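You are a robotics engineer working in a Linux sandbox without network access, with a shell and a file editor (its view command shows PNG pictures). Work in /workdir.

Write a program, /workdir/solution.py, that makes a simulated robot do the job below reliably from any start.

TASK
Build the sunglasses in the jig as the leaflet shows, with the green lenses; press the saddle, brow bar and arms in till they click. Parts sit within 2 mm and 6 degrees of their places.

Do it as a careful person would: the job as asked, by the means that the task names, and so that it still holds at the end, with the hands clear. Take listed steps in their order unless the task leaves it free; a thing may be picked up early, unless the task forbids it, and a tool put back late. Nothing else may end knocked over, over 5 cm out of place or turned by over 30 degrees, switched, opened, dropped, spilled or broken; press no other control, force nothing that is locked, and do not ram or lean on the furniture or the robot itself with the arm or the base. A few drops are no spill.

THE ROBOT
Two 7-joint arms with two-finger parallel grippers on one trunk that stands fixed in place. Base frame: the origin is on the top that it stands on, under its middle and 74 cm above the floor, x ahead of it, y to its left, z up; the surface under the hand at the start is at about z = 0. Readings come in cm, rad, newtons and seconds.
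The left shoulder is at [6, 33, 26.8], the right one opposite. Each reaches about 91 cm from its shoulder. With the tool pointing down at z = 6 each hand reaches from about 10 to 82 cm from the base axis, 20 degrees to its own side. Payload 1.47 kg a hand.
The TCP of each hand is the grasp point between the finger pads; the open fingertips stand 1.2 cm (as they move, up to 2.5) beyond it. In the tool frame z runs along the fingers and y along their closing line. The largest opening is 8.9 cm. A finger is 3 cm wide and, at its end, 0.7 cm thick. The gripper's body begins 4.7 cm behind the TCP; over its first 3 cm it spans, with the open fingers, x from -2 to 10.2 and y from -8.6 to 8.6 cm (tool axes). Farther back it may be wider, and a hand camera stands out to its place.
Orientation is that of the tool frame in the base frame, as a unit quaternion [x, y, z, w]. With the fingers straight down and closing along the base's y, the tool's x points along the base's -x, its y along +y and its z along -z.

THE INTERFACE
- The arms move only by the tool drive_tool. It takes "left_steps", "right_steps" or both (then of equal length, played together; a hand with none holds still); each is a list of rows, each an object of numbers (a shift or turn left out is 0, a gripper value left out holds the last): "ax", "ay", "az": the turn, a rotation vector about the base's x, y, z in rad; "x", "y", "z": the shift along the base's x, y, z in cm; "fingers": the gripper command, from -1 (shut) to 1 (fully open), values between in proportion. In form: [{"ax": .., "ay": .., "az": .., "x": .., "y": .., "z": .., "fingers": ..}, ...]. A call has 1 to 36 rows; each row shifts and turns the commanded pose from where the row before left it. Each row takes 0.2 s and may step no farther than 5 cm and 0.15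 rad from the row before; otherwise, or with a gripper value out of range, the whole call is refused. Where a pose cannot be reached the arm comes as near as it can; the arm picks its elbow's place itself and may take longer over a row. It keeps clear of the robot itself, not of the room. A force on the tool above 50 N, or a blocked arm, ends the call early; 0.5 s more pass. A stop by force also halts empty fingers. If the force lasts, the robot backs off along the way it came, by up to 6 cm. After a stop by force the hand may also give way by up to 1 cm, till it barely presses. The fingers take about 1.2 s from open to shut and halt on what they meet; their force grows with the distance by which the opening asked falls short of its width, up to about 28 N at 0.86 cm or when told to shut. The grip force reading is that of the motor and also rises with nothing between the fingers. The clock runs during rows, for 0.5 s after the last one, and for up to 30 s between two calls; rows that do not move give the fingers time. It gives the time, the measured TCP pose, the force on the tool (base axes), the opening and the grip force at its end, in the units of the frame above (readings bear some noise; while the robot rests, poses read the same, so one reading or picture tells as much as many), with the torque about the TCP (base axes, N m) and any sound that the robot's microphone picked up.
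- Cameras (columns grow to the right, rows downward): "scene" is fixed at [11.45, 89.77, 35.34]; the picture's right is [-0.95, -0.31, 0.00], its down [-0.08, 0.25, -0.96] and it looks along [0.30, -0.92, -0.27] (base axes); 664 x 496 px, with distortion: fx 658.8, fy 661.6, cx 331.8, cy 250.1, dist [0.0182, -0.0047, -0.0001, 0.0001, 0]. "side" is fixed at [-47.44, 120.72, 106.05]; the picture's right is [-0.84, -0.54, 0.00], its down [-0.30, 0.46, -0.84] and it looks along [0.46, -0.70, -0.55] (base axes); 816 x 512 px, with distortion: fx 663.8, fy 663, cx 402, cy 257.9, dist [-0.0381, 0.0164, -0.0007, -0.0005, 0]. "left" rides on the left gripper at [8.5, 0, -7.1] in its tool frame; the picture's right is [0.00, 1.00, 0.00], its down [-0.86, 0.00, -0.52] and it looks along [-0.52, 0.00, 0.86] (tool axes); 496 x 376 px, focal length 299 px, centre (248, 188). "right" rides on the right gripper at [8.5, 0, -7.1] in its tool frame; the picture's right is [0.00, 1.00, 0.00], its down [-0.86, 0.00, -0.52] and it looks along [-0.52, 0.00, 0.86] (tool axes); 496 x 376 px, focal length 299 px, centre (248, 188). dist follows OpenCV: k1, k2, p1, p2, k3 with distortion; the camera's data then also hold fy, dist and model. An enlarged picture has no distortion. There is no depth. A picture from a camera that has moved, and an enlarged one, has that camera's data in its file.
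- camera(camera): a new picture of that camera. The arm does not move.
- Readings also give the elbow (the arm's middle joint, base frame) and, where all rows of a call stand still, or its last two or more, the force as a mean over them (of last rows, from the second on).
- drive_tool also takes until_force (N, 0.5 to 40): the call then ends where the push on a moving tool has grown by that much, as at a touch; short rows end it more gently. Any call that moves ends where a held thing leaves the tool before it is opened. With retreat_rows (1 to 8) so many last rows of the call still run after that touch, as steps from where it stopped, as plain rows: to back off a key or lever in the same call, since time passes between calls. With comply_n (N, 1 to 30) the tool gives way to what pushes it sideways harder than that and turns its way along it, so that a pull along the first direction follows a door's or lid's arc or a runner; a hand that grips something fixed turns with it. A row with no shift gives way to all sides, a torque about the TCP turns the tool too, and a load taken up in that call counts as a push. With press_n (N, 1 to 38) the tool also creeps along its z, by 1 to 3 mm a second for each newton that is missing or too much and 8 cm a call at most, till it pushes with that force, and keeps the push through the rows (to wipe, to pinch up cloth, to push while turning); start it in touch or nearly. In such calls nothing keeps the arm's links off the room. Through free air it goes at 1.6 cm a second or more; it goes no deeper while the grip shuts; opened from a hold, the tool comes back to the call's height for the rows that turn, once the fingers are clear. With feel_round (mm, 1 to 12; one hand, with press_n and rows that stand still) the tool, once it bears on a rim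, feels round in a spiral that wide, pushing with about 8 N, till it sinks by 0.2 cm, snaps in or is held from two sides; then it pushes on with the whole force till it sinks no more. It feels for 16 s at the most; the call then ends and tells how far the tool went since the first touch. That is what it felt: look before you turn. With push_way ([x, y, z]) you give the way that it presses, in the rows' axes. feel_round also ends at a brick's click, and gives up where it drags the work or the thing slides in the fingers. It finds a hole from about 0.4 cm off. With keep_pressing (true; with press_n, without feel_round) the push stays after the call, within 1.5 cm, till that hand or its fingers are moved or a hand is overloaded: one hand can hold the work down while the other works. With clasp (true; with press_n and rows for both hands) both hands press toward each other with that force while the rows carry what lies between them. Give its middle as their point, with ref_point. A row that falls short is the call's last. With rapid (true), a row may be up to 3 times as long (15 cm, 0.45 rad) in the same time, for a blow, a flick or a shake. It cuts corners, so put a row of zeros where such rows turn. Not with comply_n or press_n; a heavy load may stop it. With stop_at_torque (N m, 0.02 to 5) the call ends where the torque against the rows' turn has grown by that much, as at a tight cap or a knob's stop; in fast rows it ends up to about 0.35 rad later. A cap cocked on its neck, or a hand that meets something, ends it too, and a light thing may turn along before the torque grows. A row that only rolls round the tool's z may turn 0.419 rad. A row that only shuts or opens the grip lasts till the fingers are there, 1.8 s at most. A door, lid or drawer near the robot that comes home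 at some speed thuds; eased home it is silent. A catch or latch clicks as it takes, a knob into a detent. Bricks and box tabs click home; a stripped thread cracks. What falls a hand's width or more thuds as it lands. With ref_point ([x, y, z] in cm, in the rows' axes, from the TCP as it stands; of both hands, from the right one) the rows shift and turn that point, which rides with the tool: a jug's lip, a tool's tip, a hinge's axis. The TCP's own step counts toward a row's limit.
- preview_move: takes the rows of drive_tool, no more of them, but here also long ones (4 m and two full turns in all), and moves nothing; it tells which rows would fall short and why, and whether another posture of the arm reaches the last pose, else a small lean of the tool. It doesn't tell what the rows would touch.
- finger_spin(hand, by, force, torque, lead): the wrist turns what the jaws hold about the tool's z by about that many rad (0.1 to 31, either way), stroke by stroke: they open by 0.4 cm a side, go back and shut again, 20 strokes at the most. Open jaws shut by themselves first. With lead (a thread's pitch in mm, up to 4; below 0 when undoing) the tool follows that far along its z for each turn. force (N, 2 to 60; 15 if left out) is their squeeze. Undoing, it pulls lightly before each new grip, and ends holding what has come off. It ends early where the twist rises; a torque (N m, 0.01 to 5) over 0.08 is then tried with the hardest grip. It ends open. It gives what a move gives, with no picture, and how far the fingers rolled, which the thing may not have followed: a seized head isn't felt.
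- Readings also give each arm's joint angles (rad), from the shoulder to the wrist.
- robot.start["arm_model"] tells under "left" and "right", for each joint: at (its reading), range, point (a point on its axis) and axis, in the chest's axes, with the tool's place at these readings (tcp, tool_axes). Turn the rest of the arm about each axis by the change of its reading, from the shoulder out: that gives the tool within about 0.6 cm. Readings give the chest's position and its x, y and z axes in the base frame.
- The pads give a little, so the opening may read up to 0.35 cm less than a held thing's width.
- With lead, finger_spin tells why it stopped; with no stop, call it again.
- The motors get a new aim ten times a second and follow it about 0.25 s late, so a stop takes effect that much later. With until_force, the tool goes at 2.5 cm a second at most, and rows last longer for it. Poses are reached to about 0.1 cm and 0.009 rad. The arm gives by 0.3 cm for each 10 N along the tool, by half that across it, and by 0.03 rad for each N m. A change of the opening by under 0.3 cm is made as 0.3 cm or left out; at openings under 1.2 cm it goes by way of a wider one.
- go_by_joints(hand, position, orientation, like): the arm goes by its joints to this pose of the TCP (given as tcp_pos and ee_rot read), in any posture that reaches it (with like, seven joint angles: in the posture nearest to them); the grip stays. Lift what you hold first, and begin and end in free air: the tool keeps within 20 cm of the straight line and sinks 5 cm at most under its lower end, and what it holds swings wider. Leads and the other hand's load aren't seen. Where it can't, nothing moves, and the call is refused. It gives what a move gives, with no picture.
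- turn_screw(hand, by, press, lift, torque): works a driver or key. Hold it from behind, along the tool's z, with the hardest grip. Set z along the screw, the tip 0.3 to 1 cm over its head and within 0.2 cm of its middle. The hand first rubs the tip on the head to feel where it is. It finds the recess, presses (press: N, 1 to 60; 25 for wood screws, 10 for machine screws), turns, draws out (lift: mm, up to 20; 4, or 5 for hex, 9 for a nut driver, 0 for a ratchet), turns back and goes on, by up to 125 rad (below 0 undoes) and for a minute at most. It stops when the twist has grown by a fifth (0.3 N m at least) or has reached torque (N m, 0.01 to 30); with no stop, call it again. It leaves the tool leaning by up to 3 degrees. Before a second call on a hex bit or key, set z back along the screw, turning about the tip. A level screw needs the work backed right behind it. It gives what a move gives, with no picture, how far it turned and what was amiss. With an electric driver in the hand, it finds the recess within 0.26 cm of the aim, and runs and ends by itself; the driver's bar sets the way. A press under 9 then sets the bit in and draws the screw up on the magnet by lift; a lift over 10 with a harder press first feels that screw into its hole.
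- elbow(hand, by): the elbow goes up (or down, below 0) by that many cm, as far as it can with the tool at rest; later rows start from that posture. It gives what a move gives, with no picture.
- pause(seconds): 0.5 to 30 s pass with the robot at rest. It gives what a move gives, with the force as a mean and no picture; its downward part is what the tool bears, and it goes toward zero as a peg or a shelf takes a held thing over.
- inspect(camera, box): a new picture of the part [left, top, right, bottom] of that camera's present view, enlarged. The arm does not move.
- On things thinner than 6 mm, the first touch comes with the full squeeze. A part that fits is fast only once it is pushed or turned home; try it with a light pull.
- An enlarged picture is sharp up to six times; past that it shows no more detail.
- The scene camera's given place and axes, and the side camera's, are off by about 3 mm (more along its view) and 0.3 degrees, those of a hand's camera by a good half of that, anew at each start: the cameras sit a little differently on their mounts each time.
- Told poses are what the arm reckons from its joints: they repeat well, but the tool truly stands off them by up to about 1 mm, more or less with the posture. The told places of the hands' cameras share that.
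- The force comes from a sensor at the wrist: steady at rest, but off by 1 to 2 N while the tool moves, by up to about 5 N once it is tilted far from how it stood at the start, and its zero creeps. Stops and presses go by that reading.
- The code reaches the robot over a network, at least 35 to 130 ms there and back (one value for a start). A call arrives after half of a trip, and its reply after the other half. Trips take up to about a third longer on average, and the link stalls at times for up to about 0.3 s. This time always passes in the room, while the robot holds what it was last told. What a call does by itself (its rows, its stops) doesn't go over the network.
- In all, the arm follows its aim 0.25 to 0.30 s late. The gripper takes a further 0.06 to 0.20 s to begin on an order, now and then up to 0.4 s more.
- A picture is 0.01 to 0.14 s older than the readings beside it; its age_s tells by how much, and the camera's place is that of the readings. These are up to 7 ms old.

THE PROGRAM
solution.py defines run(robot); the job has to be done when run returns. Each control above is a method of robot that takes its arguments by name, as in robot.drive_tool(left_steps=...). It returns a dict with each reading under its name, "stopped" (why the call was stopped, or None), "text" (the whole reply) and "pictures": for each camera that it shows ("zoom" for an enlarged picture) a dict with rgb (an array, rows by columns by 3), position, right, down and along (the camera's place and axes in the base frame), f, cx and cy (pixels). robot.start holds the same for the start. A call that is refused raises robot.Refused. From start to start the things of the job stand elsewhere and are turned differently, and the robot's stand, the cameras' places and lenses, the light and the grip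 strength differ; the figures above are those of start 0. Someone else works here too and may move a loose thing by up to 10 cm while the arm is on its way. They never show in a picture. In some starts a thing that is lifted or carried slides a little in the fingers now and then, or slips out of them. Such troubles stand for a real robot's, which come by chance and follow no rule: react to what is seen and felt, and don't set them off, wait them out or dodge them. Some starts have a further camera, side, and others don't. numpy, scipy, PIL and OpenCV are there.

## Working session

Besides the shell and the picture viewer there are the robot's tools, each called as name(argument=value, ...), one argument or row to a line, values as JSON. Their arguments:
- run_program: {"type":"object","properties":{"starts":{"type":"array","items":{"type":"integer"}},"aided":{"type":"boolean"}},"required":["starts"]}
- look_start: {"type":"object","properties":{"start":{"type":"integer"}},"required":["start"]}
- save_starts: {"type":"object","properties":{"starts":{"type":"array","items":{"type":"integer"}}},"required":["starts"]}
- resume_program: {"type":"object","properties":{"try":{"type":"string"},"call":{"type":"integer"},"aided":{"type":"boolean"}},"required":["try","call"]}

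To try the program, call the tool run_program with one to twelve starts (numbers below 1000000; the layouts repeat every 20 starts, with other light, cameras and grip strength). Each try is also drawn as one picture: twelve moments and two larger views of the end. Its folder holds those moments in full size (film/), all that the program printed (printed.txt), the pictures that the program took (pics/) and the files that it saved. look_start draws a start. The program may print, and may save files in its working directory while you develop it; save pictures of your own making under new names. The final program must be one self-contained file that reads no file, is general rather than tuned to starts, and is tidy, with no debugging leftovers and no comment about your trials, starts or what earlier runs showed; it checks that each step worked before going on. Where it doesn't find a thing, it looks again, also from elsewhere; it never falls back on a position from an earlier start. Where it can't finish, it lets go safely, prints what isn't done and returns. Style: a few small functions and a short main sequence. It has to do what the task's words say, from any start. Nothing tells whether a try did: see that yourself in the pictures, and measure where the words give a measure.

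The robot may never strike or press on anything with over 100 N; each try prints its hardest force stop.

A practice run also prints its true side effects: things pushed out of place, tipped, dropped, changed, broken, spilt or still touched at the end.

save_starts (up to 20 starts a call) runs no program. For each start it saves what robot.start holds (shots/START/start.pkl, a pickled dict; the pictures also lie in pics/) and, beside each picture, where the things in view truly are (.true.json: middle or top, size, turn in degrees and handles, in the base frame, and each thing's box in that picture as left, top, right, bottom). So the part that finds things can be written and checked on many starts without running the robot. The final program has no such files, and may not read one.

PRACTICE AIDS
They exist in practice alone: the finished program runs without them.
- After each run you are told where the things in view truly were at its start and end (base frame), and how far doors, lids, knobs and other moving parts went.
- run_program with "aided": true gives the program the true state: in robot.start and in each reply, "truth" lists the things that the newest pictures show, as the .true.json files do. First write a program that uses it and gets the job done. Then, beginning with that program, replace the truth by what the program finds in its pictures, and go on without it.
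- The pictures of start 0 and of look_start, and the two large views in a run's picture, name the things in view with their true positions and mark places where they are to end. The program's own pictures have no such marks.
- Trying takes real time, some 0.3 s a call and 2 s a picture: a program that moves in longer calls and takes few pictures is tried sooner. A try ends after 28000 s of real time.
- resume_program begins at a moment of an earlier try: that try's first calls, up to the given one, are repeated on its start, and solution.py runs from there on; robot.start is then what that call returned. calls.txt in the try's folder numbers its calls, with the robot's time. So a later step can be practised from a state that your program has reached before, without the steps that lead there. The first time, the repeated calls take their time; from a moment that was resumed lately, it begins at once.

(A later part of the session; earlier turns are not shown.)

```bash
cd /workdir && cat src/a_geometry.py src/b_parts.py
```

```text
import collections
import contextlib
import functools
import itertools
import re

import cv2
import numpy as np
from scipy.spatial.transform import Rotation

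SIDES = (1, -1)


# ---------------------------------------------------------------- poses (4 x 4, cm)

def shift(x=0.0, y=0.0, z=0.0):
    T = np.eye(4)
    T[:3, 3] = x, y, z
    return T


def turn(axis, degrees):
    T = np.eye(4)
    T[:3, :3] = Rotation.from_euler(axis, degrees, degrees=True).as_matrix()
    return T


def from_twist(v):
    """The pose (or poses) with that shift and rotation vector."""
    v = np.asarray(v, float)
    T = np.tile(np.eye(4), (*v.shape[:-1], 1, 1))
    T[..., :3, 3], T[..., :3, :3] = v[..., :3], Rotation.from_rotvec(v[..., 3:]).as_matrix()
    return T


def to_twist(T):
    return np.r_[T[:3, 3], Rotation.from_matrix(T[:3, :3]).as_rotvec()]


def inv(T):
    out = np.eye(4)
    out[:3, :3] = T[:3, :3].T
    out[:3, 3] = -T[:3, :3].T @ T[:3, 3]
    return out


def apply(T, points):
    moved = np.asarray(points, float) @ np.swapaxes(T[..., :3, :3], -1, -2)
    return moved + (T[:3, 3] if T.ndim == 2 else T[:, None, :3, 3])


def grid(*axes):
    return np.stack(np.meshgrid(*axes, indexing="ij"), -1).reshape(-1, len(axes))


def ramp(x, low, high):
    return np.clip((x - low) / (high - low), 0, 1)


def spread(points, count):
    """That many of the points, far apart from each other."""
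    chosen, far = [], np.full(len(points), np.inf)
    for _ in range(min(count, len(points))):
        chosen.append(points[far.argmax()])
        far = np.minimum(far, np.linalg.norm(points - chosen[-1], axis=1))
    return np.array(chosen)


def unit(v):
    return v / (np.linalg.norm(v, axis=-1, keepdims=True) + 1e-12)


def cross2(a, b):
    return a[..., 0] * b[..., 1] - a[..., 1] * b[..., 0]


# ---------------------------------------------------------------- solids

class Prism:
    """An outline in the x-z plane, drawn out from y0 to y1, with bevelled edges."""

    def __init__(self, outline, y0, y1, bevel=0.0):
        a = np.array(outline, float)
        self.a = a if cross2(a, np.roll(a, -1, 0)).sum() > 0 else a[::-1]
        self.d = np.roll(self.a, -1, 0) - self.a
        self.y0, self.y1, self.bevel = min(y0, y1), max(y0, y1), bevel
        self.low = np.insert(a.min(0), 1, self.y0)
        self.high = np.insert(a.max(0), 1, self.y1)
        self.corners = np.r_[np.insert(a, 1, y0, 1), np.insert(a, 1, y1, 1)]

    def covers(self, q):
        """Which of the x-z points lie within the outline."""
        r = q[:, None] - self.a
        spans = (r[..., 1] < 0) != (r[..., 1] < self.d[:, 1])
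        return (spans & ((cross2(self.d, r) > 0) == (self.d[:, 1] > 0))).sum(1) % 2 == 1

    def distance(self, p):
        """The points' distances from the surface, below zero within it."""
        q = p[:, ::2]
        r = q[:, None] - self.a
        t = np.clip((r * self.d).sum(2) / (self.d ** 2).sum(1), 0, 1)
        flat = np.linalg.norm(r - t[..., None] * self.d, axis=2).min(1) * np.where(self.covers(q), -1, 1)
        deep = np.maximum(self.y0 - p[:, 1], p[:, 1] - self.y1)
        return np.hypot(np.maximum(flat, 0), np.maximum(deep, 0)) + np.minimum(np.maximum(flat, deep), 0)

    def hides(self, p, eye):
        """Which of the points the prism hides from the eye."""
        ray = eye - p + 1e-9
        t0, t1 = (self.low - p) / ray, (self.high - p) / ray
        enter = np.maximum(np.minimum(t0, t1).max(1), 0)
        leave = np.minimum(np.maximum(t0, t1).min(1), 1)
        hit = enter < leave
        if hit.any():
            q = (p + (enter[:, None] + 1e-6) * ray)[hit, ::2]
            way = ((leave - enter)[:, None] * ray)[hit, None, ::2]
            r = self.a - q[:, None]
            det = cross2(way, self.d) + 1e-12
            s, t = cross2(r, self.d) / det, cross2(r, way) / det
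            hit[hit] = self.covers(q) | ((s > 0) & (s < 1) & (t >= 0) & (t <= 1)).any(1)
        return hit

    def edges(self):
        """Each convex edge: its two ends and the normals of the faces that meet in it."""
        normals = unit(np.c_[self.d[:, 1], 0 * self.d[:, 0], -self.d[:, 0]])
        for i, ((x, z), (dx, dz)) in enumerate(zip(self.a, self.d)):
            for y, side in (self.y0, -1), (self.y1, 1):
                yield (x, y, z), (x + dx, y, z + dz), normals[i], (0, side, 0)
            if cross2(self.d[i - 1], self.d[i]) > 0:
                yield (x, self.y0, z), (x, self.y1, z), normals[i - 1], normals[i]


def box(x0, x1, y0, y1, z0, z1, bevel=0.0):
    return Prism([(x0, z0), (x1, z0), (x1, z1), (x0, z1)], y0, y1, bevel)


def within(points, solid, margin):
    """Those of the points that lie in the solid's bounding box, widened by the margin."""
    for axis in 2, 1, 0:
        points = points[(points[:, axis] > solid.low[axis] - margin) & (points[:, axis] < solid.high[axis] + margin)]
    return points


def mirrored(half):
    return half + [(-x, z) for x, z in half[::-1] if x]


class Shape:
    """A solid made of prisms, with points along its edges and along the lines drawn on it."""

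    def __init__(self, prisms, spacing, colour=None, lines=()):
        self.prisms, self.colour = prisms, colour
        rows = [(*edge, prism.bevel) for prism in prisms for edge in prism.edges()]
        rows += [(a, b, normal, normal, 0.0) for a, b, normal in lines]
        samples = []
        for a, b, n1, n2, bevel in rows:
            a, way = np.array(a, float), np.subtract(b, a)
            count = max(1, round(np.linalg.norm(way) / spacing))
            samples += [np.r_[a + way * (k + 0.5) / count, unit(way), n1, n2, bevel] for k in range(count)]
        s = np.array(samples)
        p, n1, n2 = s[:, :3], s[:, 6:9], s[:, 9:12]
        drawn = (n1 * n2).sum(1) > 0.99999
        bare = (self.distance(p + 0.02 * n1 - 0.012 * n2) > 0) & (self.distance(p + 0.02 * n2 - 0.012 * n1) > 0)
        s, self.drawn = s[bare | drawn], drawn[bare | drawn]
        self.points, self.tangents, self.n1, self.n2, self.bevel = s[:, :3], s[:, 3:6], s[:, 6:9], s[:, 9:12], s[:, 12]
        self.core = self.points - 0.1 * (self.n1 + self.n2)
        self.low, self.high = self.points.min(0), self.points.max(0)
        self.middle = (self.low + self.high) / 2
        self.radius = np.linalg.norm(self.points - self.middle, axis=1).max()
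        self.sweep = np.array([np.linalg.norm(np.delete(self.points - self.middle, i, 1), axis=1).max() for i in range(3)])
        ways = grid(*[(-1, 0, 1)] * 3) / (self.high - self.low)
        self.hull = self.points[np.unique((self.points @ ways.T).argmax(0))]

    def distance(self, p):
        return np.min([prism.distance(p) for prism in self.prisms], axis=0)

    def gap(self, p, limit):
        """The least distance of the points from the solid, up to the limit."""
        p = within(p, self, abs(limit) + 0.1)
        for prism in self.prisms if len(p) else ():
            if len(near := within(p, prism, abs(limit))):
                limit = prism.distance(near).min(initial=limit)
        return limit

    def hides(self, p, eye):
        return np.any([prism.hides(p, eye) for prism in self.prisms], axis=0)

    def outline(self, eye):
        """The edge points that face the eye: places, tangents, outward directions, and which are contours."""
        sight = unit(eye - self.points)
        f1, f2 = (sight * self.n1).sum(1), (sight * self.n2).sum(1)
        contour = (f1 > 0) != (f2 > 0)
        sharp = (self.n1 * self.n2).sum(1) < 0.6
        crease = (np.minimum(f1, f2) > 0.15) & (self.drawn | sharp)
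        out = unit(np.cross(self.tangents, sight))
        out *= np.sign((out * (self.n1 + self.n2)).sum(1) + 1e-9)[:, None]
        first = (out * self.n1).sum(1) < (out * self.n2).sum(1)
        inset = np.where(contour[:, None], np.where(first[:, None], self.n1, self.n2), (self.n1 + self.n2) / 2)
        points = self.points - (self.bevel * sharp)[:, None] * inset
        use = (contour | crease) & (np.abs((sight * self.tangents).sum(1)) < 0.95)
        return points[use], self.points[use] + 0.015 * (self.n1 + self.n2)[use], self.tangents[use], out[use], contour[use]


# ---------------------------------------------------------------- the things of the job
# In the jig, a thing's x runs to the robot's right, its y away from the robot and its z up.

def socket(x0, x1, y0, y1, z):
    corners = [(x0, y0, z), (x1, y0, z), (x1, y1, z), (x0, y1, z)]
    return [(corners[i - 1], corners[i], (0, 0, 1)) for i in range(4)]


def jig_shape():
    prisms = [box(-10, 10, -8.48, 8.48, 0.2, 1.3)]
    for s in 1, -1:
        prisms += [box(s * 6.6, s * 8.03, -7, -3.95, 1.3, 4.52), box(s * 7.34, s * 8.03, -7, -3.95, 4.52, 4.84),
                   box(s * 6.6, s * 7.34, -7, -6.39, 4.52, 4.84), box(s * 6.6, s * 7.34, -4.56, -3.95, 4.52, 4.84),
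                   box(s * 2.2, s * 4.6, -7, -6.39, 1.3, 2.32), box(s * 2.2, s * 4.6, -5.61, -5, 1.3, 2.32),
                   box(s * 6.1, s * 7.6, 1.6, 2.4, 1.3, 5.8, 0.03)]
    return Shape(prisms, 0.3)


def board_shape(holders):
    return Shape([box(-12.5, 12.5, -12.5, 12.5, 0, 1.2)] + [box(*sides, 1.2, top) for *sides, top in holders], 0.3)


def front_shape():
    notch = [(0, 3.41), (0.49, 3.41), (0.49, 3.8)]
    opening = [(1.15, 3.8), (1.17, 3.2), (1.26, 2.55), (1.49, 1.91), (1.72, 1.32), (1.92, 1.0), (2.31, 0.79), (2.9, 0.64),
               (3.6, 0.61), (4.41, 0.67), (5.04, 0.93), (5.32, 1.29), (5.52, 1.99), (5.69, 2.7), (5.7, 3.8)]
    groove = [(0.92, 3.8), (0.94, 3.17), (1.04, 2.49), (1.5, 1.2), (1.77, 0.82), (2.23, 0.57), (2.87, 0.41), (3.6, 0.38),
              (4.47, 0.45), (5.18, 0.75), (5.53, 1.19), (5.92, 2.67), (5.93, 3.8)]
    outside = [(7.3, 3.8), (7.3, 2.7), (6.42, 2.7), (6.27, 2.51), (5.87, 1.06), (5.67, 0.67), (5.29, 0.35), (4.6, 0.08),
               (3.6, 0), (2.5, 0.07), (1.84, 0.32), (1.39, 0.65), (1.09, 1.27), (0.66, 2.52), (0.52, 2.7), (0, 2.7)]
    face = mirrored(notch + opening + outside)
    prisms = [Prism(face, -0.345, -0.13, 0.03), Prism(face, 0.13, 0.345, 0.03), Prism(mirrored(notch + groove + outside), -0.13, 0.13)]
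    lines = socket(-0.23, 0.23, -0.13, 0.13, 3.41)
    for s in 1, -1:
        prisms.append(box(s * 6.4, s * 7.3, 0.345, 1.4, 2.72, 3.79, 0.03))
        lines += socket(s * 6.57, s * 7.03, -0.13, 0.13, 3.8) + socket(s * 6.67, s * 7.03, 0.6, 1.15, 3.79)
    return Shape(prisms, 0.15, "orange", lines)


def lens_shape():
    """Its nose side, which is cut away more, lies toward -x."""
    outline = [(-2.32, 3.79), (-2.48, 3.63), (-2.47, 2.95), (-2.34, 2.0), (-1.77, 0.57), (-1.56, 0.37), (-0.91, 0.07), (-0.56, 0),
               (0.69, 0), (1.0, 0.04), (1.79, 0.36), (1.97, 0.58), (2.1, 0.85), (2.43, 2.05), (2.48, 2.35), (2.48, 3.63), (2.32, 3.79)]
    return Shape([Prism(outline, -0.11, 0.11, 0.04)], 0.12, "green")


def saddle_shape():
    body = [(0.45, 0.385), (0.54, -0.5), (1.29, -2.0), (1.2, -2.3), (0.955, -2.235), (0.25, -0.895), (0, -0.79)]
    return Shape([Prism(mirrored(body), 0.39, 0.91, 0.03), box(-0.45, 0.45, -0.34, 0.39, 0, 0.385, 0.03),
                  box(-0.2, 0.2, -0.11, 0.11, -0.44, 0)], 0.08, "orange")


def brow_shape():
    half = [(0, 0.82), (1.6, 1.01), (3.4, 1.16), (4.7, 1.16), (6.2, 1.1), (7.3, 0.99), (7.3, 0)]
    pegs = [box(s * 6.6, s * 7.0, -0.11, 0.11, -0.65, 0) for s in (1, -1)]
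    return Shape([Prism(mirrored(half), -0.35, 0.35, 0.03)] + pegs, 0.12, "black")


def temple_shape():
    """Its own x runs from the peg to the ear piece."""
    side = [(-0.45, 0), (2.48, 0), (4.99, 0.27), (8.9, 0.27), (10.38, -0.17), (12.69, -1.85), (13.25, -1.5), (13.12, -1.29),
            (10.86, 0.31), (9.07, 0.82), (-0.45, 0.97)]
    return Shape([Prism(side, -0.22, 0.22, 0.04), box(-0.25, 0.25, -0.155, 0.155, -0.62, 0)], 0.12, "black")


def finger_reach(width):
    """How far the fingertips stand beyond the TCP at this opening."""
    return np.sqrt(5.47 ** 2 - (width / 2 - 0.935) ** 2) - 3.03


def finger_prisms(width):
    tip, prisms = finger_reach(width), []
    for s in 1, -1:
        for half, end, corner, inner, outer in (1.5, tip - 0.1, 0.3, 0, 0.1), (1.6, tip, 0.35, 0.1, 0.65), (0.85, tip - 0.8, 0.6, 0.65, 1.32):
            rounded = [(half, tip - 3.9), (half, end - corner), (half - 0.3 * corner, end - 0.3 * corner), (half - corner, end)]
            prisms.append(Prism(mirrored(rounded), s * (width / 2 + inner), s * (width / 2 + outer)))
    return prisms


def palm_prisms(width):
    """The hand behind the fingers: knuckles and body, without the camera."""
    root, y = finger_reach(width) - 3.9, width / 2
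    knuckles = [box(-1.45, 1.45, s * (y + 0.1), s * (y + 1.8), -5, root) for s in (1, -1)]
    links = [box(-0.8, 0.8, s * y, s * (5 + 0.8 * y), -10.5, root - 1.6) for s in (1, -1)]
    return knuckles + links + [Prism([(-2.1, -4.7), (2.6, -4.7), (3.8, -15), (-3.8, -15)], -5.3, 5.3), box(-6, -3.5, -1.7, 1.7, -12.5, -8)]


@functools.lru_cache
def hand_shape(width, camera=True):
    bracket = Prism([(3.5, -13), (11, -10.5), (11, -6.3), (7, -6.3), (3.5, -11.5)], -1.8, 1.8)
    return Shape(finger_prisms(width) + palm_prisms(width) + [bracket] * camera, 0.3)


LEAFLET = Shape([Prism([(0, 0), (19.3, 0), (19.3, 26.5)], -21, 21)], 1.0)
CAMERA = shift(8.53, -0.07, -7.07) @ turn("y", -31.23) @ turn("z", 90)
DOWN = turn("y", 180)
JIG, FRONT, LENS, SADDLE, BROW, TEMPLE = jig_shape(), front_shape(), lens_shape(), saddle_shape(), brow_shape(), temple_shape()
JIG_TOP, JIG_POSTS = Shape([box(-9.7, 9.7, -8.2, 8.2, 1.3, 1.4)], 3), Shape(JIG.prisms[1:], 1)
LEFT_BOARD = board_shape([(-0.7, 0.7, 8.1, 8.8, 4.1)] + [(s * 3.8, s * 5.2, -0.5, 1.4, 3.0) for s in (1, -1)]
                         + [(s * 2.4, s * 4.45, y, y + 0.6, 2.1) for s in (1, -1) for y in (-8.55, -7.15)])
RIGHT_BOARD = board_shape([(-11.1, -5.3, y - 0.7, y + 0.7, 2.3) for y in (-8.85, -3.05, 2.75, 8.55)]
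                          + [(x - 0.85, x + 0.85, y, y + 1, top) for x in (2, 8.2) for y, top in ((-5.4, 4.1), (1.2, 4.2))])
```

```bash
cd /workdir && cat src/c_fit.py src/g_find.py
```

```text
# ---------------------------------------------------------------- fitting shapes to pictures

MAT_LEVELS = (5.02, 5.1, 4.96)


class Body:
    """A pose, with the shape that stands there and how far (cm, rad) a fit may take it from the first guess."""

    def __init__(self, shape, T, give=None):
        self.shape, self.T, self.guess = shape, T, T
        self.give = None if give is None else np.array(give, float)


class View:
    """A picture with its camera, corrected by the mount's error and by the arm's own."""

    def __init__(self, picture, mount, cast, hands):
        self.rgb, self.f, self.cast, self.hands = picture["rgb"], picture["f"], cast, hands
        self.centre = np.array([picture["cx"], picture["cy"]]) - 0.5
        self.told = shift(*picture["position"])
        axes = np.array([picture["right"], picture["down"], picture["along"]]).T
        self.told[:3, :3] = Rotation.from_matrix(axes).as_matrix()
        self.mount, self.slop = mount, Body(None, np.eye(4), [0.05] * 3 + [0.002] * 3)
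        self.tones = cv2.GaussianBlur(np.sqrt(self.rgb.astype(np.float32) + 8), (0, 0), 0.8)

    @property
    def T(self):
        return self.told @ self.mount.T @ self.slop.T

    def project(self, points):
        q = apply(inv(self.T), points)
        return q[..., :2] / np.maximum(q[..., 2:], 0.1) * self.f + self.centre

    def inside(self, uv, margin=3):
        return (uv >= margin).all(-1) & (uv < np.array(self.rgb.shape[1::-1]) - margin).all(-1)

    def rays(self, uv):
        return unit(np.c_[(np.atleast_2d(uv) - self.centre) / self.f, np.ones(np.size(uv) // 2)]) @ self.T[:3, :3].T

    def on_level(self, uv, z):
        """Where the pixels' rays come to that height."""
        rays, eye = self.rays(uv), self.T[:3, 3]
        return eye + rays * (z - eye[2]) / np.minimum(rays[:, 2:], -1e-3)

    def scale(self, point):
        """Pixels per cm at the point."""
        return self.f / np.linalg.norm(point - self.T[:3, 3])

    def covered(self, bodies, grow=3):
        """The pixels that the bodies may take up."""
        mask = np.zeros(self.rgb.shape[:2], np.uint8)
        for body in bodies:
            for prism in body.shape.prisms:
                corners = apply(body.T, prism.corners)
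                if apply(inv(self.T), corners)[:, 2].min() > 0.5:
                    cv2.fillConvexPoly(mask, cv2.convexHull(self.project(corners).astype(np.int32)), 1)
        return cv2.dilate(mask, np.ones((2 * grow + 1,) * 2, np.uint8)) > 0

    def fingers(self):
        return self.covered(self.hands, 1)

    def levels(self):
        return np.log(cv2.GaussianBlur(self.rgb.astype(np.float32), (0, 0), 1) + 6)

    def find_cast(self):
        """How the camera tints and brightens the strip of mat in front of the robot."""
        uv = self.project(grid(np.arange(12, 18.0), np.arange(-40, 45.0), (0,)))
        levels = sample(self.levels, uv[None, self.inside(uv)])[0]
        return (np.median(levels - levels[:, 1:2], axis=0) + np.median(levels[:, 1]) - MAT_LEVELS).astype(np.float32)

    def colours(self):
        """For each colour of the job, how well each pixel matches it, from 0 to 1."""
        r, g, b = (self.levels - self.cast).transpose(2, 0, 1)
        red, green = r - g, 2 * g - r - b
        dark = ramp(np.maximum(r, g), 4.7, 4.3) * ramp(green, 0.3, 0.18) * ramp(red, 0.35, 0.22) * ramp(red, -0.05, 0.01)
        glossy = ramp(green, 0.15, 0.09) * ramp(r - b, 0.38, 0.28)
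        return {"orange": ramp(red - 0.12 * np.maximum(5 - g, 0), 0.26, 0.38),
                "green": ramp(green, 0.36, 0.5) * ramp(red, 0.2, 0.1) * ramp(r, 5.0, 4.7),
                "black": np.maximum(dark, 0.6 * glossy),
                "mat": ramp(green, 0.08, 0.15) * ramp(red, 0.06, 0.0)}

    def lookup(self, image, points):
        """The image's values where the points (two axes of them) show, and 0 outside the picture."""
        uv = self.project(points)
        return sample(image.astype(np.float32), uv) * self.inside(uv, 0)


def sample(image, uv):
    return cv2.remap(image, uv.astype(np.float32), None, cv2.INTER_LINEAR, borderMode=cv2.BORDER_REPLICATE)


def hidden(points, eye, bodies):
    """Which of the points the bodies hide from the eye."""
    out = np.zeros(len(points), bool)
    for body in bodies:
        out |= body.shape.hides(apply(inv(body.T), points), apply(inv(body.T), eye))
    return out


def least_gap(points, bodies, limit):
    """The least distance between the points and the bodies, up to the limit."""
    return min(body.shape.gap(apply(inv(body.T), points), limit) for body in bodies)


class Sighting:
    """The visible edge points of a body in a view, with the picture's edge strength across each."""

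    def __init__(self, view, body, scene, reach):
        self.view, self.body = view, body
        eye = view.T[:3, 3]
        points, probes, tangents, out, contour = body.shape.outline(apply(inv(body.T), eye))
        seen = view.inside(view.project(apply(body.T, points)))
        if body.shape.colour == "black":
            seen &= view.lookup(view.fingers, apply(body.T, points)[None])[0] == 0
        seen[seen] = ~hidden(apply(body.T, probes[seen]), eye, (*scene, *view.hands))
        self.points, self.contour = points[seen], contour[seen]
        if len(self.points) == 0:
            return
        self.uv = view.project(apply(body.T, self.points))
        along = unit(view.project(apply(body.T, self.points + 0.01 * tangents[seen])) - self.uv)
        self.normal = along[:, ::-1] * [1, -1]
        outward = view.project(apply(body.T, self.points + 0.01 * out[seen])) - self.uv
        self.normal *= np.sign((self.normal * outward).sum(1) + 1e-12)[:, None]
        self.scale = view.scale(apply(body.T, self.points.mean(0)))
        span = int(2.5 * reach * self.scale) + 5
        self.steps = np.arange(-span, span + 1.0)
        line = self.uv[:, None] + self.steps[:, None] * self.normal[:, None]
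        side = min(2.0, 0.03 * self.scale) * along[:, None]
        tones = sum(sample(view.tones, line + k * side) for k in (-1, 0, 1)) / 3
        slope = np.linalg.norm(np.gradient(tones, axis=1), axis=2)
        peak = slope >= 0.7 * cv2.dilate(slope, np.ones((1, 7), np.uint8))
        self.strength = np.where(peak, slope ** 2 / (slope + 0.4), 0) * np.clip(slope / 0.12 - 0.5, 0, 1)
        if body.shape.colour:
            inner = sample(view.colours[body.shape.colour], line - max(2.0, 0.05 * self.scale) * self.normal[:, None])
            self.strength *= np.where(self.contour[:, None], 0.2 + 0.8 * inner, 1)

    def pull(self, reach):
        """How far (pixels) each point lies from the picture's edge, how much that counts, and its gradient in space."""
        camera = apply(inv(self.view.T) @ self.body.T, self.points)
        now = ((camera[:, :2] / camera[:, 2:] * self.view.f + self.view.centre - self.uv) * self.normal).sum(1)
        width = max(reach * self.scale, 1.0)
        off = self.steps - now[:, None]
        votes = self.strength * np.exp(-0.5 * (off / width) ** 2)
        total = votes.sum(1) + 1e-9
        weight = total / (total + 0.15) * np.where(self.contour, 1.0, 0.5)
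        slope = np.c_[self.normal, -(self.normal * camera[:, :2]).sum(1) / camera[:, 2]] * self.view.f / camera[:, 2:]
        return (votes * off).sum(1) / total, weight, slope, camera


def fit(views, bodies, blockers=(), reaches=(0.2, 0.1, 0.05, 0.025), cameras=()):
    """Move the bodies and camera corrections that have some give till the edges lie on those in the pictures."""
    free = [b for b in (*bodies, *cameras) if b.give is not None]
    column = {id(b): slice(6 * i, 6 * i + 6) for i, b in enumerate(free)}
    for reach in reaches:
        sightings = [Sighting(v, b, (*bodies, *blockers), reach) for v in views for b in bodies]
        sightings = [s for s in sightings if len(s.points)]
        for _ in range(6):
            H = np.diag(np.concatenate([b.give ** -2.0 for b in free]))
            g = -H @ np.concatenate([to_twist(inv(b.guess) @ b.T) for b in free])
            for s in sightings:
                gap, weight, slope, camera = s.pull(reach)
                local = slope @ (inv(s.view.T) @ s.body.T)[:3, :3]
                J = np.zeros((len(gap), len(g)))
                if id(s.body) in column:
                    J[:, column[id(s.body)]] = np.c_[local, np.cross(s.points, local)]
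                for correction in s.view.mount, s.view.slop:
                    if id(correction) in column:
                        J[:, column[id(correction)]] = -np.c_[slope, np.cross(camera, slope)]
                weight = weight / (2.0 + reach * s.scale) ** 2
                H += J.T @ (J * weight[:, None])
                g += J.T @ (gap * weight)
            step = np.linalg.solve(H, g)
            for b in free:
                b.T = b.T @ from_twist(step[column[id(b)]])
    return sightings


def support(sightings, body, combine):
    """The share of the body's contour that lies on edges in the pictures, combined over the views."""
    shares = []
    for s in sightings:
        if s.body is body and s.contour.sum() > 15:
            gap, weight, _, _ = s.pull(0.03)
            shares.append((weight / (1 + (gap / max(0.025 * s.scale, 1)) ** 2))[s.contour].mean())
    return combine(shares) if shares else 0.0


# ---------------------------------------------------------------- finding things in pictures

ON_TABLE = [1, 1, 0.01, 0.001, 0.001, 0.1]


def find_plate(views, face, size, xs, ys):
    """The pose of a thing that faces the robot, from how a rectangular face of it stands out from the mat."""
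    side = np.linspace(-1, 1, 7)
    ring = np.r_[grid(side, (-1, 1), (0,)), grid((-1, 1), side, (0,))]
    inner, outer = (apply(face, ring * [size[0] / 2 + d, size[1] / 2 + d, 0]) for d in (-0.8, 0.8))
    poses = from_twist(grid(np.arange(*xs), np.arange(*ys), (0,), (0,), (0,), np.radians(np.arange(-132, -47, 4))))
    score = np.zeros(len(poses))
    for view in views:
        mat = cv2.GaussianBlur((view.colours["mat"] - 0.5) * ~view.covered(view.hands), (0, 0), 2)
        score += (view.lookup(mat, apply(poses, outer)) - view.lookup(mat, apply(poses, inner))).mean(1)
    if score.max() < 0.3:
        raise Trouble("the jig, a board or the leaflet was not found")
    return poses[score.argmax()]


def mat_extent(views):
    """How far the mat is seen to reach to the right and ahead: the walls stand no nearer."""
    spots = grid(np.arange(15, 95.0), np.arange(-85, 60.0), (0,)).reshape(80, -1, 3)
    mat = np.max([view.lookup(view.colours["mat"], spots) for view in views], axis=0) > 0.6
    return spots[0, mat.sum(0) > 8, 1].min(), spots[mat.sum(1) > 8, 0, 0].max()


def disc(radius):
    return cv2.getStructuringElement(cv2.MORPH_ELLIPSE, (int(2 * radius) | 1,) * 2)


def explained(cell, view, part):
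    """The pixels where a known thing may hide the part, or be taken for it."""
    others = [other for other in cell.other_parts(part) if part.shape is not LENS or other.shape is LENS]
    mask = view.covered((*view.hands, *others))
    if part.shape.colour == "black":
        mask |= view.covered([cell.jig], 6) & ~view.covered([Body(JIG_TOP, cell.jig.T)], 0) | view.covered([Body(JIG_POSTS, cell.jig.T)])
    return mask


def unexplained(cell, view, part):
    """The pixels over the table that show the part's colour, and no other known thing. On the grey jig, black is what stands out."""
    mask = (view.colours[part.shape.colour] > 0.5) & ~explained(cell, view, part)
    if part.shape.colour == "black":
        scale, level = view.scale(cell.jig.T[:3, 3]), view.levels[..., 1]
        darker = cv2.morphologyEx(level, cv2.MORPH_BLACKHAT, disc(0.9 * scale)) > 0.25
        mask &= ~view.covered([cell.jig]) | (cv2.morphologyEx(darker.astype(np.uint8), cv2.MORPH_OPEN, disc(0.11 * scale)) > 0)
    pixels = np.argwhere(mask)
    x, y, _ = view.on_level(pixels[:, ::-1], 0).T
    nearest = 12 if part.shape.colour == "black" else -10
    off_table = (x < nearest) | (x > cell.far_wall - 2) | (y < cell.right_wall + 2) | (y > cell.left_board.T[1, 3] + 22)
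    on_leaflet = view.covered([cell.leaflet], int(1.5 * view.scale(cell.leaflet.T[:3, 3])))[tuple(pixels.T)]
    mask[tuple(pixels[off_table | on_leaflet].T)] = False
    return mask.astype(np.uint8)


def blobs(view, mask, shape):
    """The places of the mask's patches, those whose length suits the shape best first."""
    patches = {}
    for share in 0.3, 0.8:
        link = np.ones((int((0.5 + share * shape.radius) * view.scale(view.on_level(view.centre, 2)[0])),) * 2, np.uint8)
        count, labels = cv2.connectedComponents(cv2.dilate(mask, link))
        for label in range(1, count):
            pixels = np.argwhere(mask * labels == label)[:, ::-1]
            middle, sides, _ = cv2.minAreaRect(view.on_level(pixels, 2)[:, :2].astype(np.float32))
            if len(pixels) > 12:
                patches[middle] = abs(np.log(max(sides) / (1.8 * shape.radius) + 1e-3))
    return [np.r_[middle, 2] for middle in sorted(patches, key=patches.get) if patches[middle] < 0.9]


def coverage(view, body, blockers, reach=0.0):
    """The share of the body's visible bulk that has its colour within that reach (cm) in the picture."""
    points = apply(body.T, body.shape.core)
    visible = ~hidden(points, view.T[:3, 3], (*blockers, *view.hands)) & view.inside(view.project(points))
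    colour = cv2.dilate(view.colours[body.shape.colour], disc(reach * view.scale(points.mean(0))))
    return view.lookup(colour, points[None])[0, visible].sum() / (visible.sum() + 1)


def match_silhouettes(cell, views, part, place):
    """Poses of any orientation near the place whose outlines agree with the patches of the part's colour, best first."""
    shape, rng, patches = part.shape, np.random.default_rng(0), []
    for view in views:
        scale, near = view.scale(place), np.zeros(view.rgb.shape[:2], np.uint8)
        cv2.circle(near, view.project(place).astype(int), int((shape.radius + 3) * scale), 1, -1)
        mask = cv2.morphologyEx(unexplained(cell, view, part) * near, cv2.MORPH_OPEN, np.ones((3, 3), np.uint8))
        if mask.sum() < 0.15 * scale ** 2:
            return []
        border = spread(np.argwhere(mask > cv2.erode(mask, None))[:, ::-1].astype(np.float32), 50)
        patches.append((view, scale, border, cv2.distanceTransform(1 - (mask | explained(cell, view, part)), cv2.DIST_L2, 3) / scale))
    model, cap = spread(shape.points, 110), 0.3 * shape.radius

    def misfit(poses):
        total = 0
        for view, scale, border, distance in patches:
            uv = view.project(apply(poses, model)).astype(np.float32)
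            nearest = ((uv ** 2).sum(2, keepdims=True) - 2 * uv @ border.T).min(1) + (border ** 2).sum(1)
            total += np.minimum(sample(distance, uv), cap).mean(1) + np.minimum(np.sqrt(np.abs(nearest)) / scale, cap).mean(1)
        return total

    across = [np.eye(3) - np.outer(ray, ray) for ray in (view.rays(border.mean(0))[0] for view, _, border, _ in patches)]
    centre = np.linalg.solve(sum(across) + 0.01 * np.eye(3), sum(M @ view.T[:3, 3] for M, view in zip(across, views)) + 0.01 * place)
    middle = shift(*model.mean(0))
    poses = shift(*centre) @ from_twist(np.c_[np.zeros((3000, 3)), Rotation.random(3000, 0).as_rotvec()]) @ inv(middle)
    costs = misfit(poses)
    for step, count in zip(np.geomspace(0.25, 0.03, 12), np.geomspace(60, 12, 12).astype(int)):
        best = poses[np.argsort(costs)[:count]]
        moves = rng.normal(0, step, (1000 // count, 1, 6)) * np.r_[[0.4 * shape.radius] * 3, 0.6 * shape.radius / (shape.sweep + 0.3)]
        moves[0] = 0
        trials = best @ middle @ from_twist(moves[:, 0])[:, None] @ inv(middle)
        table = misfit(trials.reshape(-1, 4, 4)).reshape(-1, count)
        poses, costs = trials[table.argmin(0), np.arange(count)], table.min(0)
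    distinct = []
    for T in poses[np.argsort(costs)]:
        if all(np.abs(apply(T, model) - apply(other, model)).max() > 0.1 * shape.radius for other in distinct):
            distinct.append(T)
    return distinct[:4]


def best_fit(views, shape, guesses, blockers, give, combine):
    """The score and the pose of the best fit to the pictures that one of the guesses leads to."""
    found, reaches = [(0.0, None)], np.geomspace(0.06 + 0.03 * shape.radius, 0.025, 4)
    for T in guesses:
        body = Body(shape, T, give)
        score = support(fit(views, [body], blockers, reaches, [view.slop for view in views]), body, combine)
        score *= ramp(max(coverage(view, body, blockers) for view in views), 0.1, 0.6)
        found.append((score - 0.02 * np.linalg.norm(to_twist(inv(T) @ body.T) / give), body.T))
    return max(found, key=lambda entry: entry[0])


def slip_in_fingers(views, part, tool):
    """The part's pose after the shift and turn between the pads that best puts its colour within its outline."""
    pad, radius = tool @ shift(z=2), part.shape.radius
    steps, swings = np.arange(-1.2, 1.21, 0.12), np.arange(-0.5, 0.5, 0.12 / radius)
    twists = grid(steps, (0,), steps, (0,), swings - swings[np.abs(swings).argmin()], (0,))
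    poses = pad @ from_twist(twists) @ inv(pad) @ part.T
    score = -0.05 * np.linalg.norm(twists * [1, 0, 1, 0, 2, 0], axis=1)
    for view in views:
        eye = view.T[:3, 3]
        points, probes, _, out, contour = part.shape.outline(apply(inv(part.T), eye))
        use = np.flatnonzero(contour & ~hidden(apply(part.T, probes), eye, (part, *view.hands)))
        use = use[::len(use) // 90 + 1]
        if len(use) > 10:
            image = cv2.GaussianBlur(view.colours[part.shape.colour], (0, 0), 0.05 * view.scale(part.T[:3, 3]))
            for side in SIDES:
                score -= side * view.lookup(image, apply(poses, points[use] + 0.1 * side * out[use])).mean(1)
    return poses[score.argmax()]
```

```bash
cd /workdir && cat src/i_look.py; sed -n 150,260p hook.py; cat build.py
```

```text
# ---------------------------------------------------------------- what the robot knows of its workplace

class Cell:
    """The robot and the things round it."""

    def __init__(self, robot):
        self.robot, self.now, self.clicks = robot, robot.start, 0
        self.hands = [Hand(self, "left"), Hand(self, "right")]
        self.right_wall, self.far_wall, self.leaflet, self.spares = -49, 64, None, []
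        self.table, self.jig = Body(None, np.eye(4)), Body(JIG, np.eye(4))
        self.left_board, self.right_board = Body(LEFT_BOARD, np.eye(4)), Body(RIGHT_BOARD, np.eye(4))
        self.front = Part("frame front", FRONT_KIND, shift(0, -6, 1.82), self.jig)
        self.lenses = [Part("green lens", LENS_KIND, turn("z", angle) @ shift(3.425, 0, 0.39), self.front) for angle in (0, 180)]
        self.saddle = Part("nose saddle", SADDLE_KIND, shift(z=3.41), self.front)
        self.brow = Part("brow bar", BROW_KIND, shift(z=3.8), self.front)
        self.temples = [Part("temple arm", TEMPLE_KIND, shift(6.85 * s, 0.875, 3.79) @ turn("z", 90), self.front) for s in SIDES]
        self.parts = [self.front, *self.lenses, self.saddle, self.brow, *self.temples]

    def ask(self, name, **arguments):
        reply = getattr(self.robot, name)(**arguments)
        self.clicks += bool(re.search("heard:.*(snap|click)", reply["text"]))
        return reply

    def act(self, name, **arguments):
        self.now = self.ask(name, **arguments)
        return self.now["stopped"]

    def grippers(self):
        return [Body(hand_shape(round(hand.width, 1), False), hand.T) for hand in self.hands]

    def other_parts(self, part):
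        return [other for other in self.parts + self.spares if other is not part and other.base]

    def obstacles(self, part):
        return [self.jig, self.left_board, self.right_board, *self.other_parts(part)]

    def hand_near(self, place):
        """The hand on that side, with the other one out of its way."""
        hand = self.hands[int(place[1] < self.jig.T[1, 3])]
        park(hand.other)
        rise(hand)
        return hand


def map_table(cell, views):
    jig = find_plate(views, shift(z=1.3), (20, 17), (18, 48), (-16, 22))
    x, y = jig[:2, 3]
    left, right = (find_plate(views, shift(z=1.2), (25, 25), (x - 16, x + 17), ys) for ys in ((y + 18, y + 46), (y - 46, y - 18)))
    fitted = [Body(JIG, jig, ON_TABLE), Body(LEFT_BOARD, left, ON_TABLE), Body(RIGHT_BOARD, right, ON_TABLE)]
    fit(views, fitted, reaches=(0.6, 0.3, 0.15, 0.08))
    cell.jig.T, cell.left_board.T, cell.right_board.T = (body.T for body in fitted)
    leaflet = find_plate(views, shift(0, 9.65, 13.25) @ turn("x", 53.9), (42, 32.8), (x + 8, x + 28), (y - 14, y + 15))
    cell.leaflet = Body(LEAFLET, leaflet @ turn("z", 90))
    cell.right_wall, cell.far_wall = mat_extent(views)


def survey(cell):
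    """Find the jig, the boards, the leaflet and the walls, from over the middle of the table too if need be."""
    park_both(cell)
    views = [hand.picture() for hand in cell.hands]
    for hand, view in zip(cell.hands, views):
        hand.cast = view.cast = view.find_cast()
    try:
        map_table(cell, views)
    except Trouble:
        for hand in cell.hands:
            travel(hand, lookout(hand, 9 * hand.sign)[0])
            views.append(hand.picture())
            park(hand)
        map_table(cell, views)


def calibrate(cell):
    """Find how the hands' cameras sit on their mounts, from pictures of the jig from three sides."""
    views, points = [], apply(cell.jig.T, JIG.hull)
    for hand in cell.hands:
        for heading in 0, -90 * hand.sign, 180:
            go_and_face(hand, points, [heading], 58, 27)
            views.append(hand.zoom(points, 1))
        park(hand)
    fit(views, [Body(JIG, cell.jig.T, ON_TABLE)], (), (0.3, 0.15, 0.08, 0.04, 0.03), [hand.mount for hand in cell.hands])


def stock_take(cell):
    """Note the parts that are kept in holders, and tell the green lenses from the others."""
    cell.brow.rest_on(cell.left_board, cell.left_board.T @ shift(0, 0.5, 2.6))
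    for temple, x in zip(cell.temples, (8.2, 2)):
        temple.rest_on(cell.right_board, cell.right_board.T @ shift(x, -6.48, 3.6) @ turn("z", 90))
    racked = [Body(LENS, cell.right_board.T @ shift(-8.17, y, 1.5)) for y in (-8.85, -3.05, 2.75, 8.55)]
    points = np.concatenate([apply(lens.T, LENS.hull) for lens in racked])
    hand = cell.hand_near(points[0])
    go_and_face(hand, points, facing(cell.right_board.T), 45, 30)
    view = hand.zoom(points, 1)
    racked.sort(key=lambda lens: -coverage(view, lens, [cell.right_board, *racked]))
    cell.spares = [Part("spare lens", LENS_KIND, None, None) for _ in racked[2:]]
    for part, lens in zip(cell.lenses + cell.spares, racked):
        part.rest_on(cell.right_board, lens.T)


def facing(T):
    """The two headings along the pose's y axis."""
    heading = np.degrees(np.arctan2(T[1, 1], T[0, 1]))
    return [heading, heading + 180]


def is_borne(cell, part, T):
    """Whether the part could be there: above the table, and touching it, a thing or a hand."""
    points = apply(T, part.shape.points)
    lowest = points[:, 2].min()
    return lowest > -0.4 and min(lowest, least_gap(points, (*cell.obstacles(part), *cell.grippers()), 1)) < 0.5


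def recognise(cell, part, views, place, guesses, either_way):
    """The part's pose in the pictures, from one of the guesses or in any orientation near the place; None if it is not there."""
    obstacles, loose = cell.obstacles(part), [0.5] * 3 + [0.2] * 3

    def both_ways(poses):
        return [T @ turn("z", angle) for T in poses for angle in (0, 180)]

    score, T = best_fit(views, part.shape, both_ways(guesses) if either_way else guesses, obstacles, part.leeway, np.mean)
    if score < 0.5:
        guesses = guesses + both_ways(match_silhouettes(cell, views, part, place))
        free_score, free_T = best_fit(views, part.shape, guesses, obstacles, loose, min)
        if free_score > max(score + 0.05, 0.47) and is_borne(cell, part, free_T):
            return free_T
    return T if score > 0.35 else None


def close_views(cell, part, points, headings):
    """Pictures of the points from two sides."""
    hand, obstacles = cell.hand_near(points.mean(0)), cell.obstacles(part)
    heading = go_and_face(hand, points, headings, 50, 21, obstacles)
    first = hand.zoom(points, 1.5)
    go_and_face(hand, points, [heading - 70, heading + 70], 50, 21, obstacles)
    return [first, hand.zoom(points, 1.5)]


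def look_closely(cell, part, points, headings, guesses):
    """Tells whether the part was found at the points."""
    views = close_views(cell, part, points, headings)
    for board in cell.left_board, cell.right_board:
        if least_gap(points, [board], 3) < 3:
            body = Body(board.shape, board.T, np.multiply(ON_TABLE, 0.1))
            fit(views, [body], cell.other_parts(None), (0.15, 0.08, 0.04))
            board.T = body.T
    T = recognise(cell, part, views, (points.min(0) + points.max(0)) / 2, guesses, part.kind.two_faced)
    if T is not None:
        part.rest_on(part.base or cell.table, T)
    return T is not None


def likely_places(cell, part):
    """Places that show the part's colour and the headings along which they do, from all sides, beginning where it was last."""
    last, tried = apply(part.T, part.shape.middle) * [1, 1, 0], collections.defaultdict(list)
    areas = sorted((body.T[:3, 3] for body in (cell.left_board, cell.jig, cell.right_board)), key=lambda area: np.linalg.norm(area - last))
    for headings in (90, 270), (0, 180):
        for area, heading in itertools.product((last, *areas), headings):
            with contextlib.suppress(Trouble):
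                hand = cell.hand_near(area - [0, np.sin(np.radians(heading)), 0])
                taken = go_and_face(hand, area + grid(SIDES, SIDES, (0,)) * 10, [heading], 68, 34)
                view = hand.picture()
                places = blobs(view, unexplained(cell, view, part), part.shape)
                fresh = [place for place in places if all(np.linalg.norm(place - other) > 2.5 for other in tried[heading])][:2]
                tried[heading] += fresh
                yield from ((place, taken) for place in fresh)


def locate(cell, part):
    """Find the part where it was left, or else search the table for it."""
    if part.base is None and np.linalg.norm(part.misplacement()[:2]) < 5:
        part.rest_on(part.host, part.goal)
    with contextlib.suppress(Trouble):
        if part.base and look_closely(cell, part, part.hull, facing(part.T), [part.T]):
            return
    part.rest_on(None, part.T)
    sides = np.multiply(SIDES, 0.8 * part.shape.radius)
    for place, heading in likely_places(cell, part):
        with contextlib.suppress(Trouble):
            if look_closely(cell, part, place + grid(sides, sides, (-0.6, 2.8)), [heading], []):
                return
    raise Trouble(f"the {part.name} was not found")


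def track(cell, part, first=False, views=None):
    """Find the part in the fingers or at its seat; returns the pictures."""
    views = views or [hand.zoom(part.hull, 4 if first else 2) for hand in cell.hands]
    guesses = [part.T, slip_in_fingers(views, part, part.base.T)] if part.held else [part.T]
    T = recognise(cell, part, views, apply(part.T, part.shape.middle), guesses, first and part.kind.two_faced)
    if T is None:
        raise Trouble(f"the {part.name} is not seen where it should be")
    part.rest_on(part.base, T)
    return views


def measure(cell, part, first=False, views=None):
    """Find the part together with what it goes into."""
    views = track(cell, part, first, views)
    body, built = Body(part.shape, part.T, part.leeway / 2), [other for other in cell.parts if other.done and other is not cell.front]
    hosts = {host: Body(host.shape, host.T, [0.07] * 3 + [0.005] * 3) for host in (cell.jig, part.host)}
    sightings = fit(views, [body, *hosts.values()], built, (0.12, 0.06, 0.04, 0.025), [view.slop for view in views])
    if support(sightings, hosts[part.host], max) < 0.35:
        raise Trouble(f"the seat of the {part.name} is not seen where it should be")
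    cell.jig.T = hosts[cell.jig].T
    if part is not cell.front:
        cell.front.rest_on(cell.jig, hosts[cell.front].T)
    part.rest_on(part.base, body.T)
        traceback.print_exc(file=__import__('sys').stdout)
    finally:
        log('END', [int(p.done) for p in _state['cell'].parts]); print('END', [int(p.done) for p in _state['cell'].parts], _state['calls'], 'calls', _state['cell'].clicks, 'clicks')
_blobs, _carry, _persist = blobs, carry, persist
def blobs(view, mask, shape):
    r = _blobs(view, mask, shape); c = _state['cell']; _state['n'] += 1
    _keep(c, _state['part'] if 'part' in _state else c.front, [view], 'b%03d' % _state['n'])
    log('blobs b%03d' % _state['n'], np.round(np.array(r[:4]).reshape(-1, 3)[:, :2]).astype(int).tolist()); return r
def carry(cell, part):
    k = cell.parts.index(part); _state['part'] = part
    if k in DROPS and k not in _state.setdefault('dropped', []):
        _state['dropped'].append(k); h = part.base
        rng = np.random.default_rng([SEED, k, int(abs(cell.robot.start['left_tcp_pos'][0]) * 100)]); share = rng.random() ** 0.7
        park(h.other); poses = seat_poses(part, part.relative)
        choice = seating_cost(h, part, part.relative, h.width) is not None and choose_posture(h, poses, present_balls(h), other_arm(h))
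        if choice:
            q = h.joints + share * (choice[1] - h.joints); T = h.chain.forward(q)[0][0]
            with contextlib.suppress(Trouble): travel(h, above(shift(*rng.normal(0, 1.5, 2)) @ T, present_balls(h)))
        log('INJECT drop at', apply(part.T, part.shape.middle)); part.rest_on(None, part.T); h.grip(h.width + 1.0); h.drive([h.aim] * 3)
        raise Trouble(f"injected drop of {part.name}")
    return _carry(cell, part)
def persist(cell, step, *a, tries=20):
    try: return _persist(cell, step, *a, tries=min(tries, TRIES))
    except Trouble:
        if not DROPS or step is not fit_part or a[0] is cell.front: raise
        log('GAVE UP', a[0].name); print('GAVE UP', a[0].name); clear_away(cell); cell.parts[cell.parts.index(a[0])].seat = shift(0, 0, -50)
RESUME, TRIES, TRAIL, INSTEAD, DROPS, SEED = None, 5, False, None, (), 0
import glob,sys
s=''.join(open(f).read() for f in sorted(glob.glob('/workdir/src/[a-z]_*.py')))
if len(sys.argv)>1:
    s+=open('/workdir/hook.py').read()+''.join(a+'\n' for a in sys.argv[2:])
open('/workdir/solution.py','w').write(s); compile(s,'solution.py','exec'); print(len(s.split('\n')),'lines')
```

```bash
cd /workdir && python build.py dev "DROPS=(0,4,5,6); TRIES=20; SEED=11"
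```

```text
2019 lines
```

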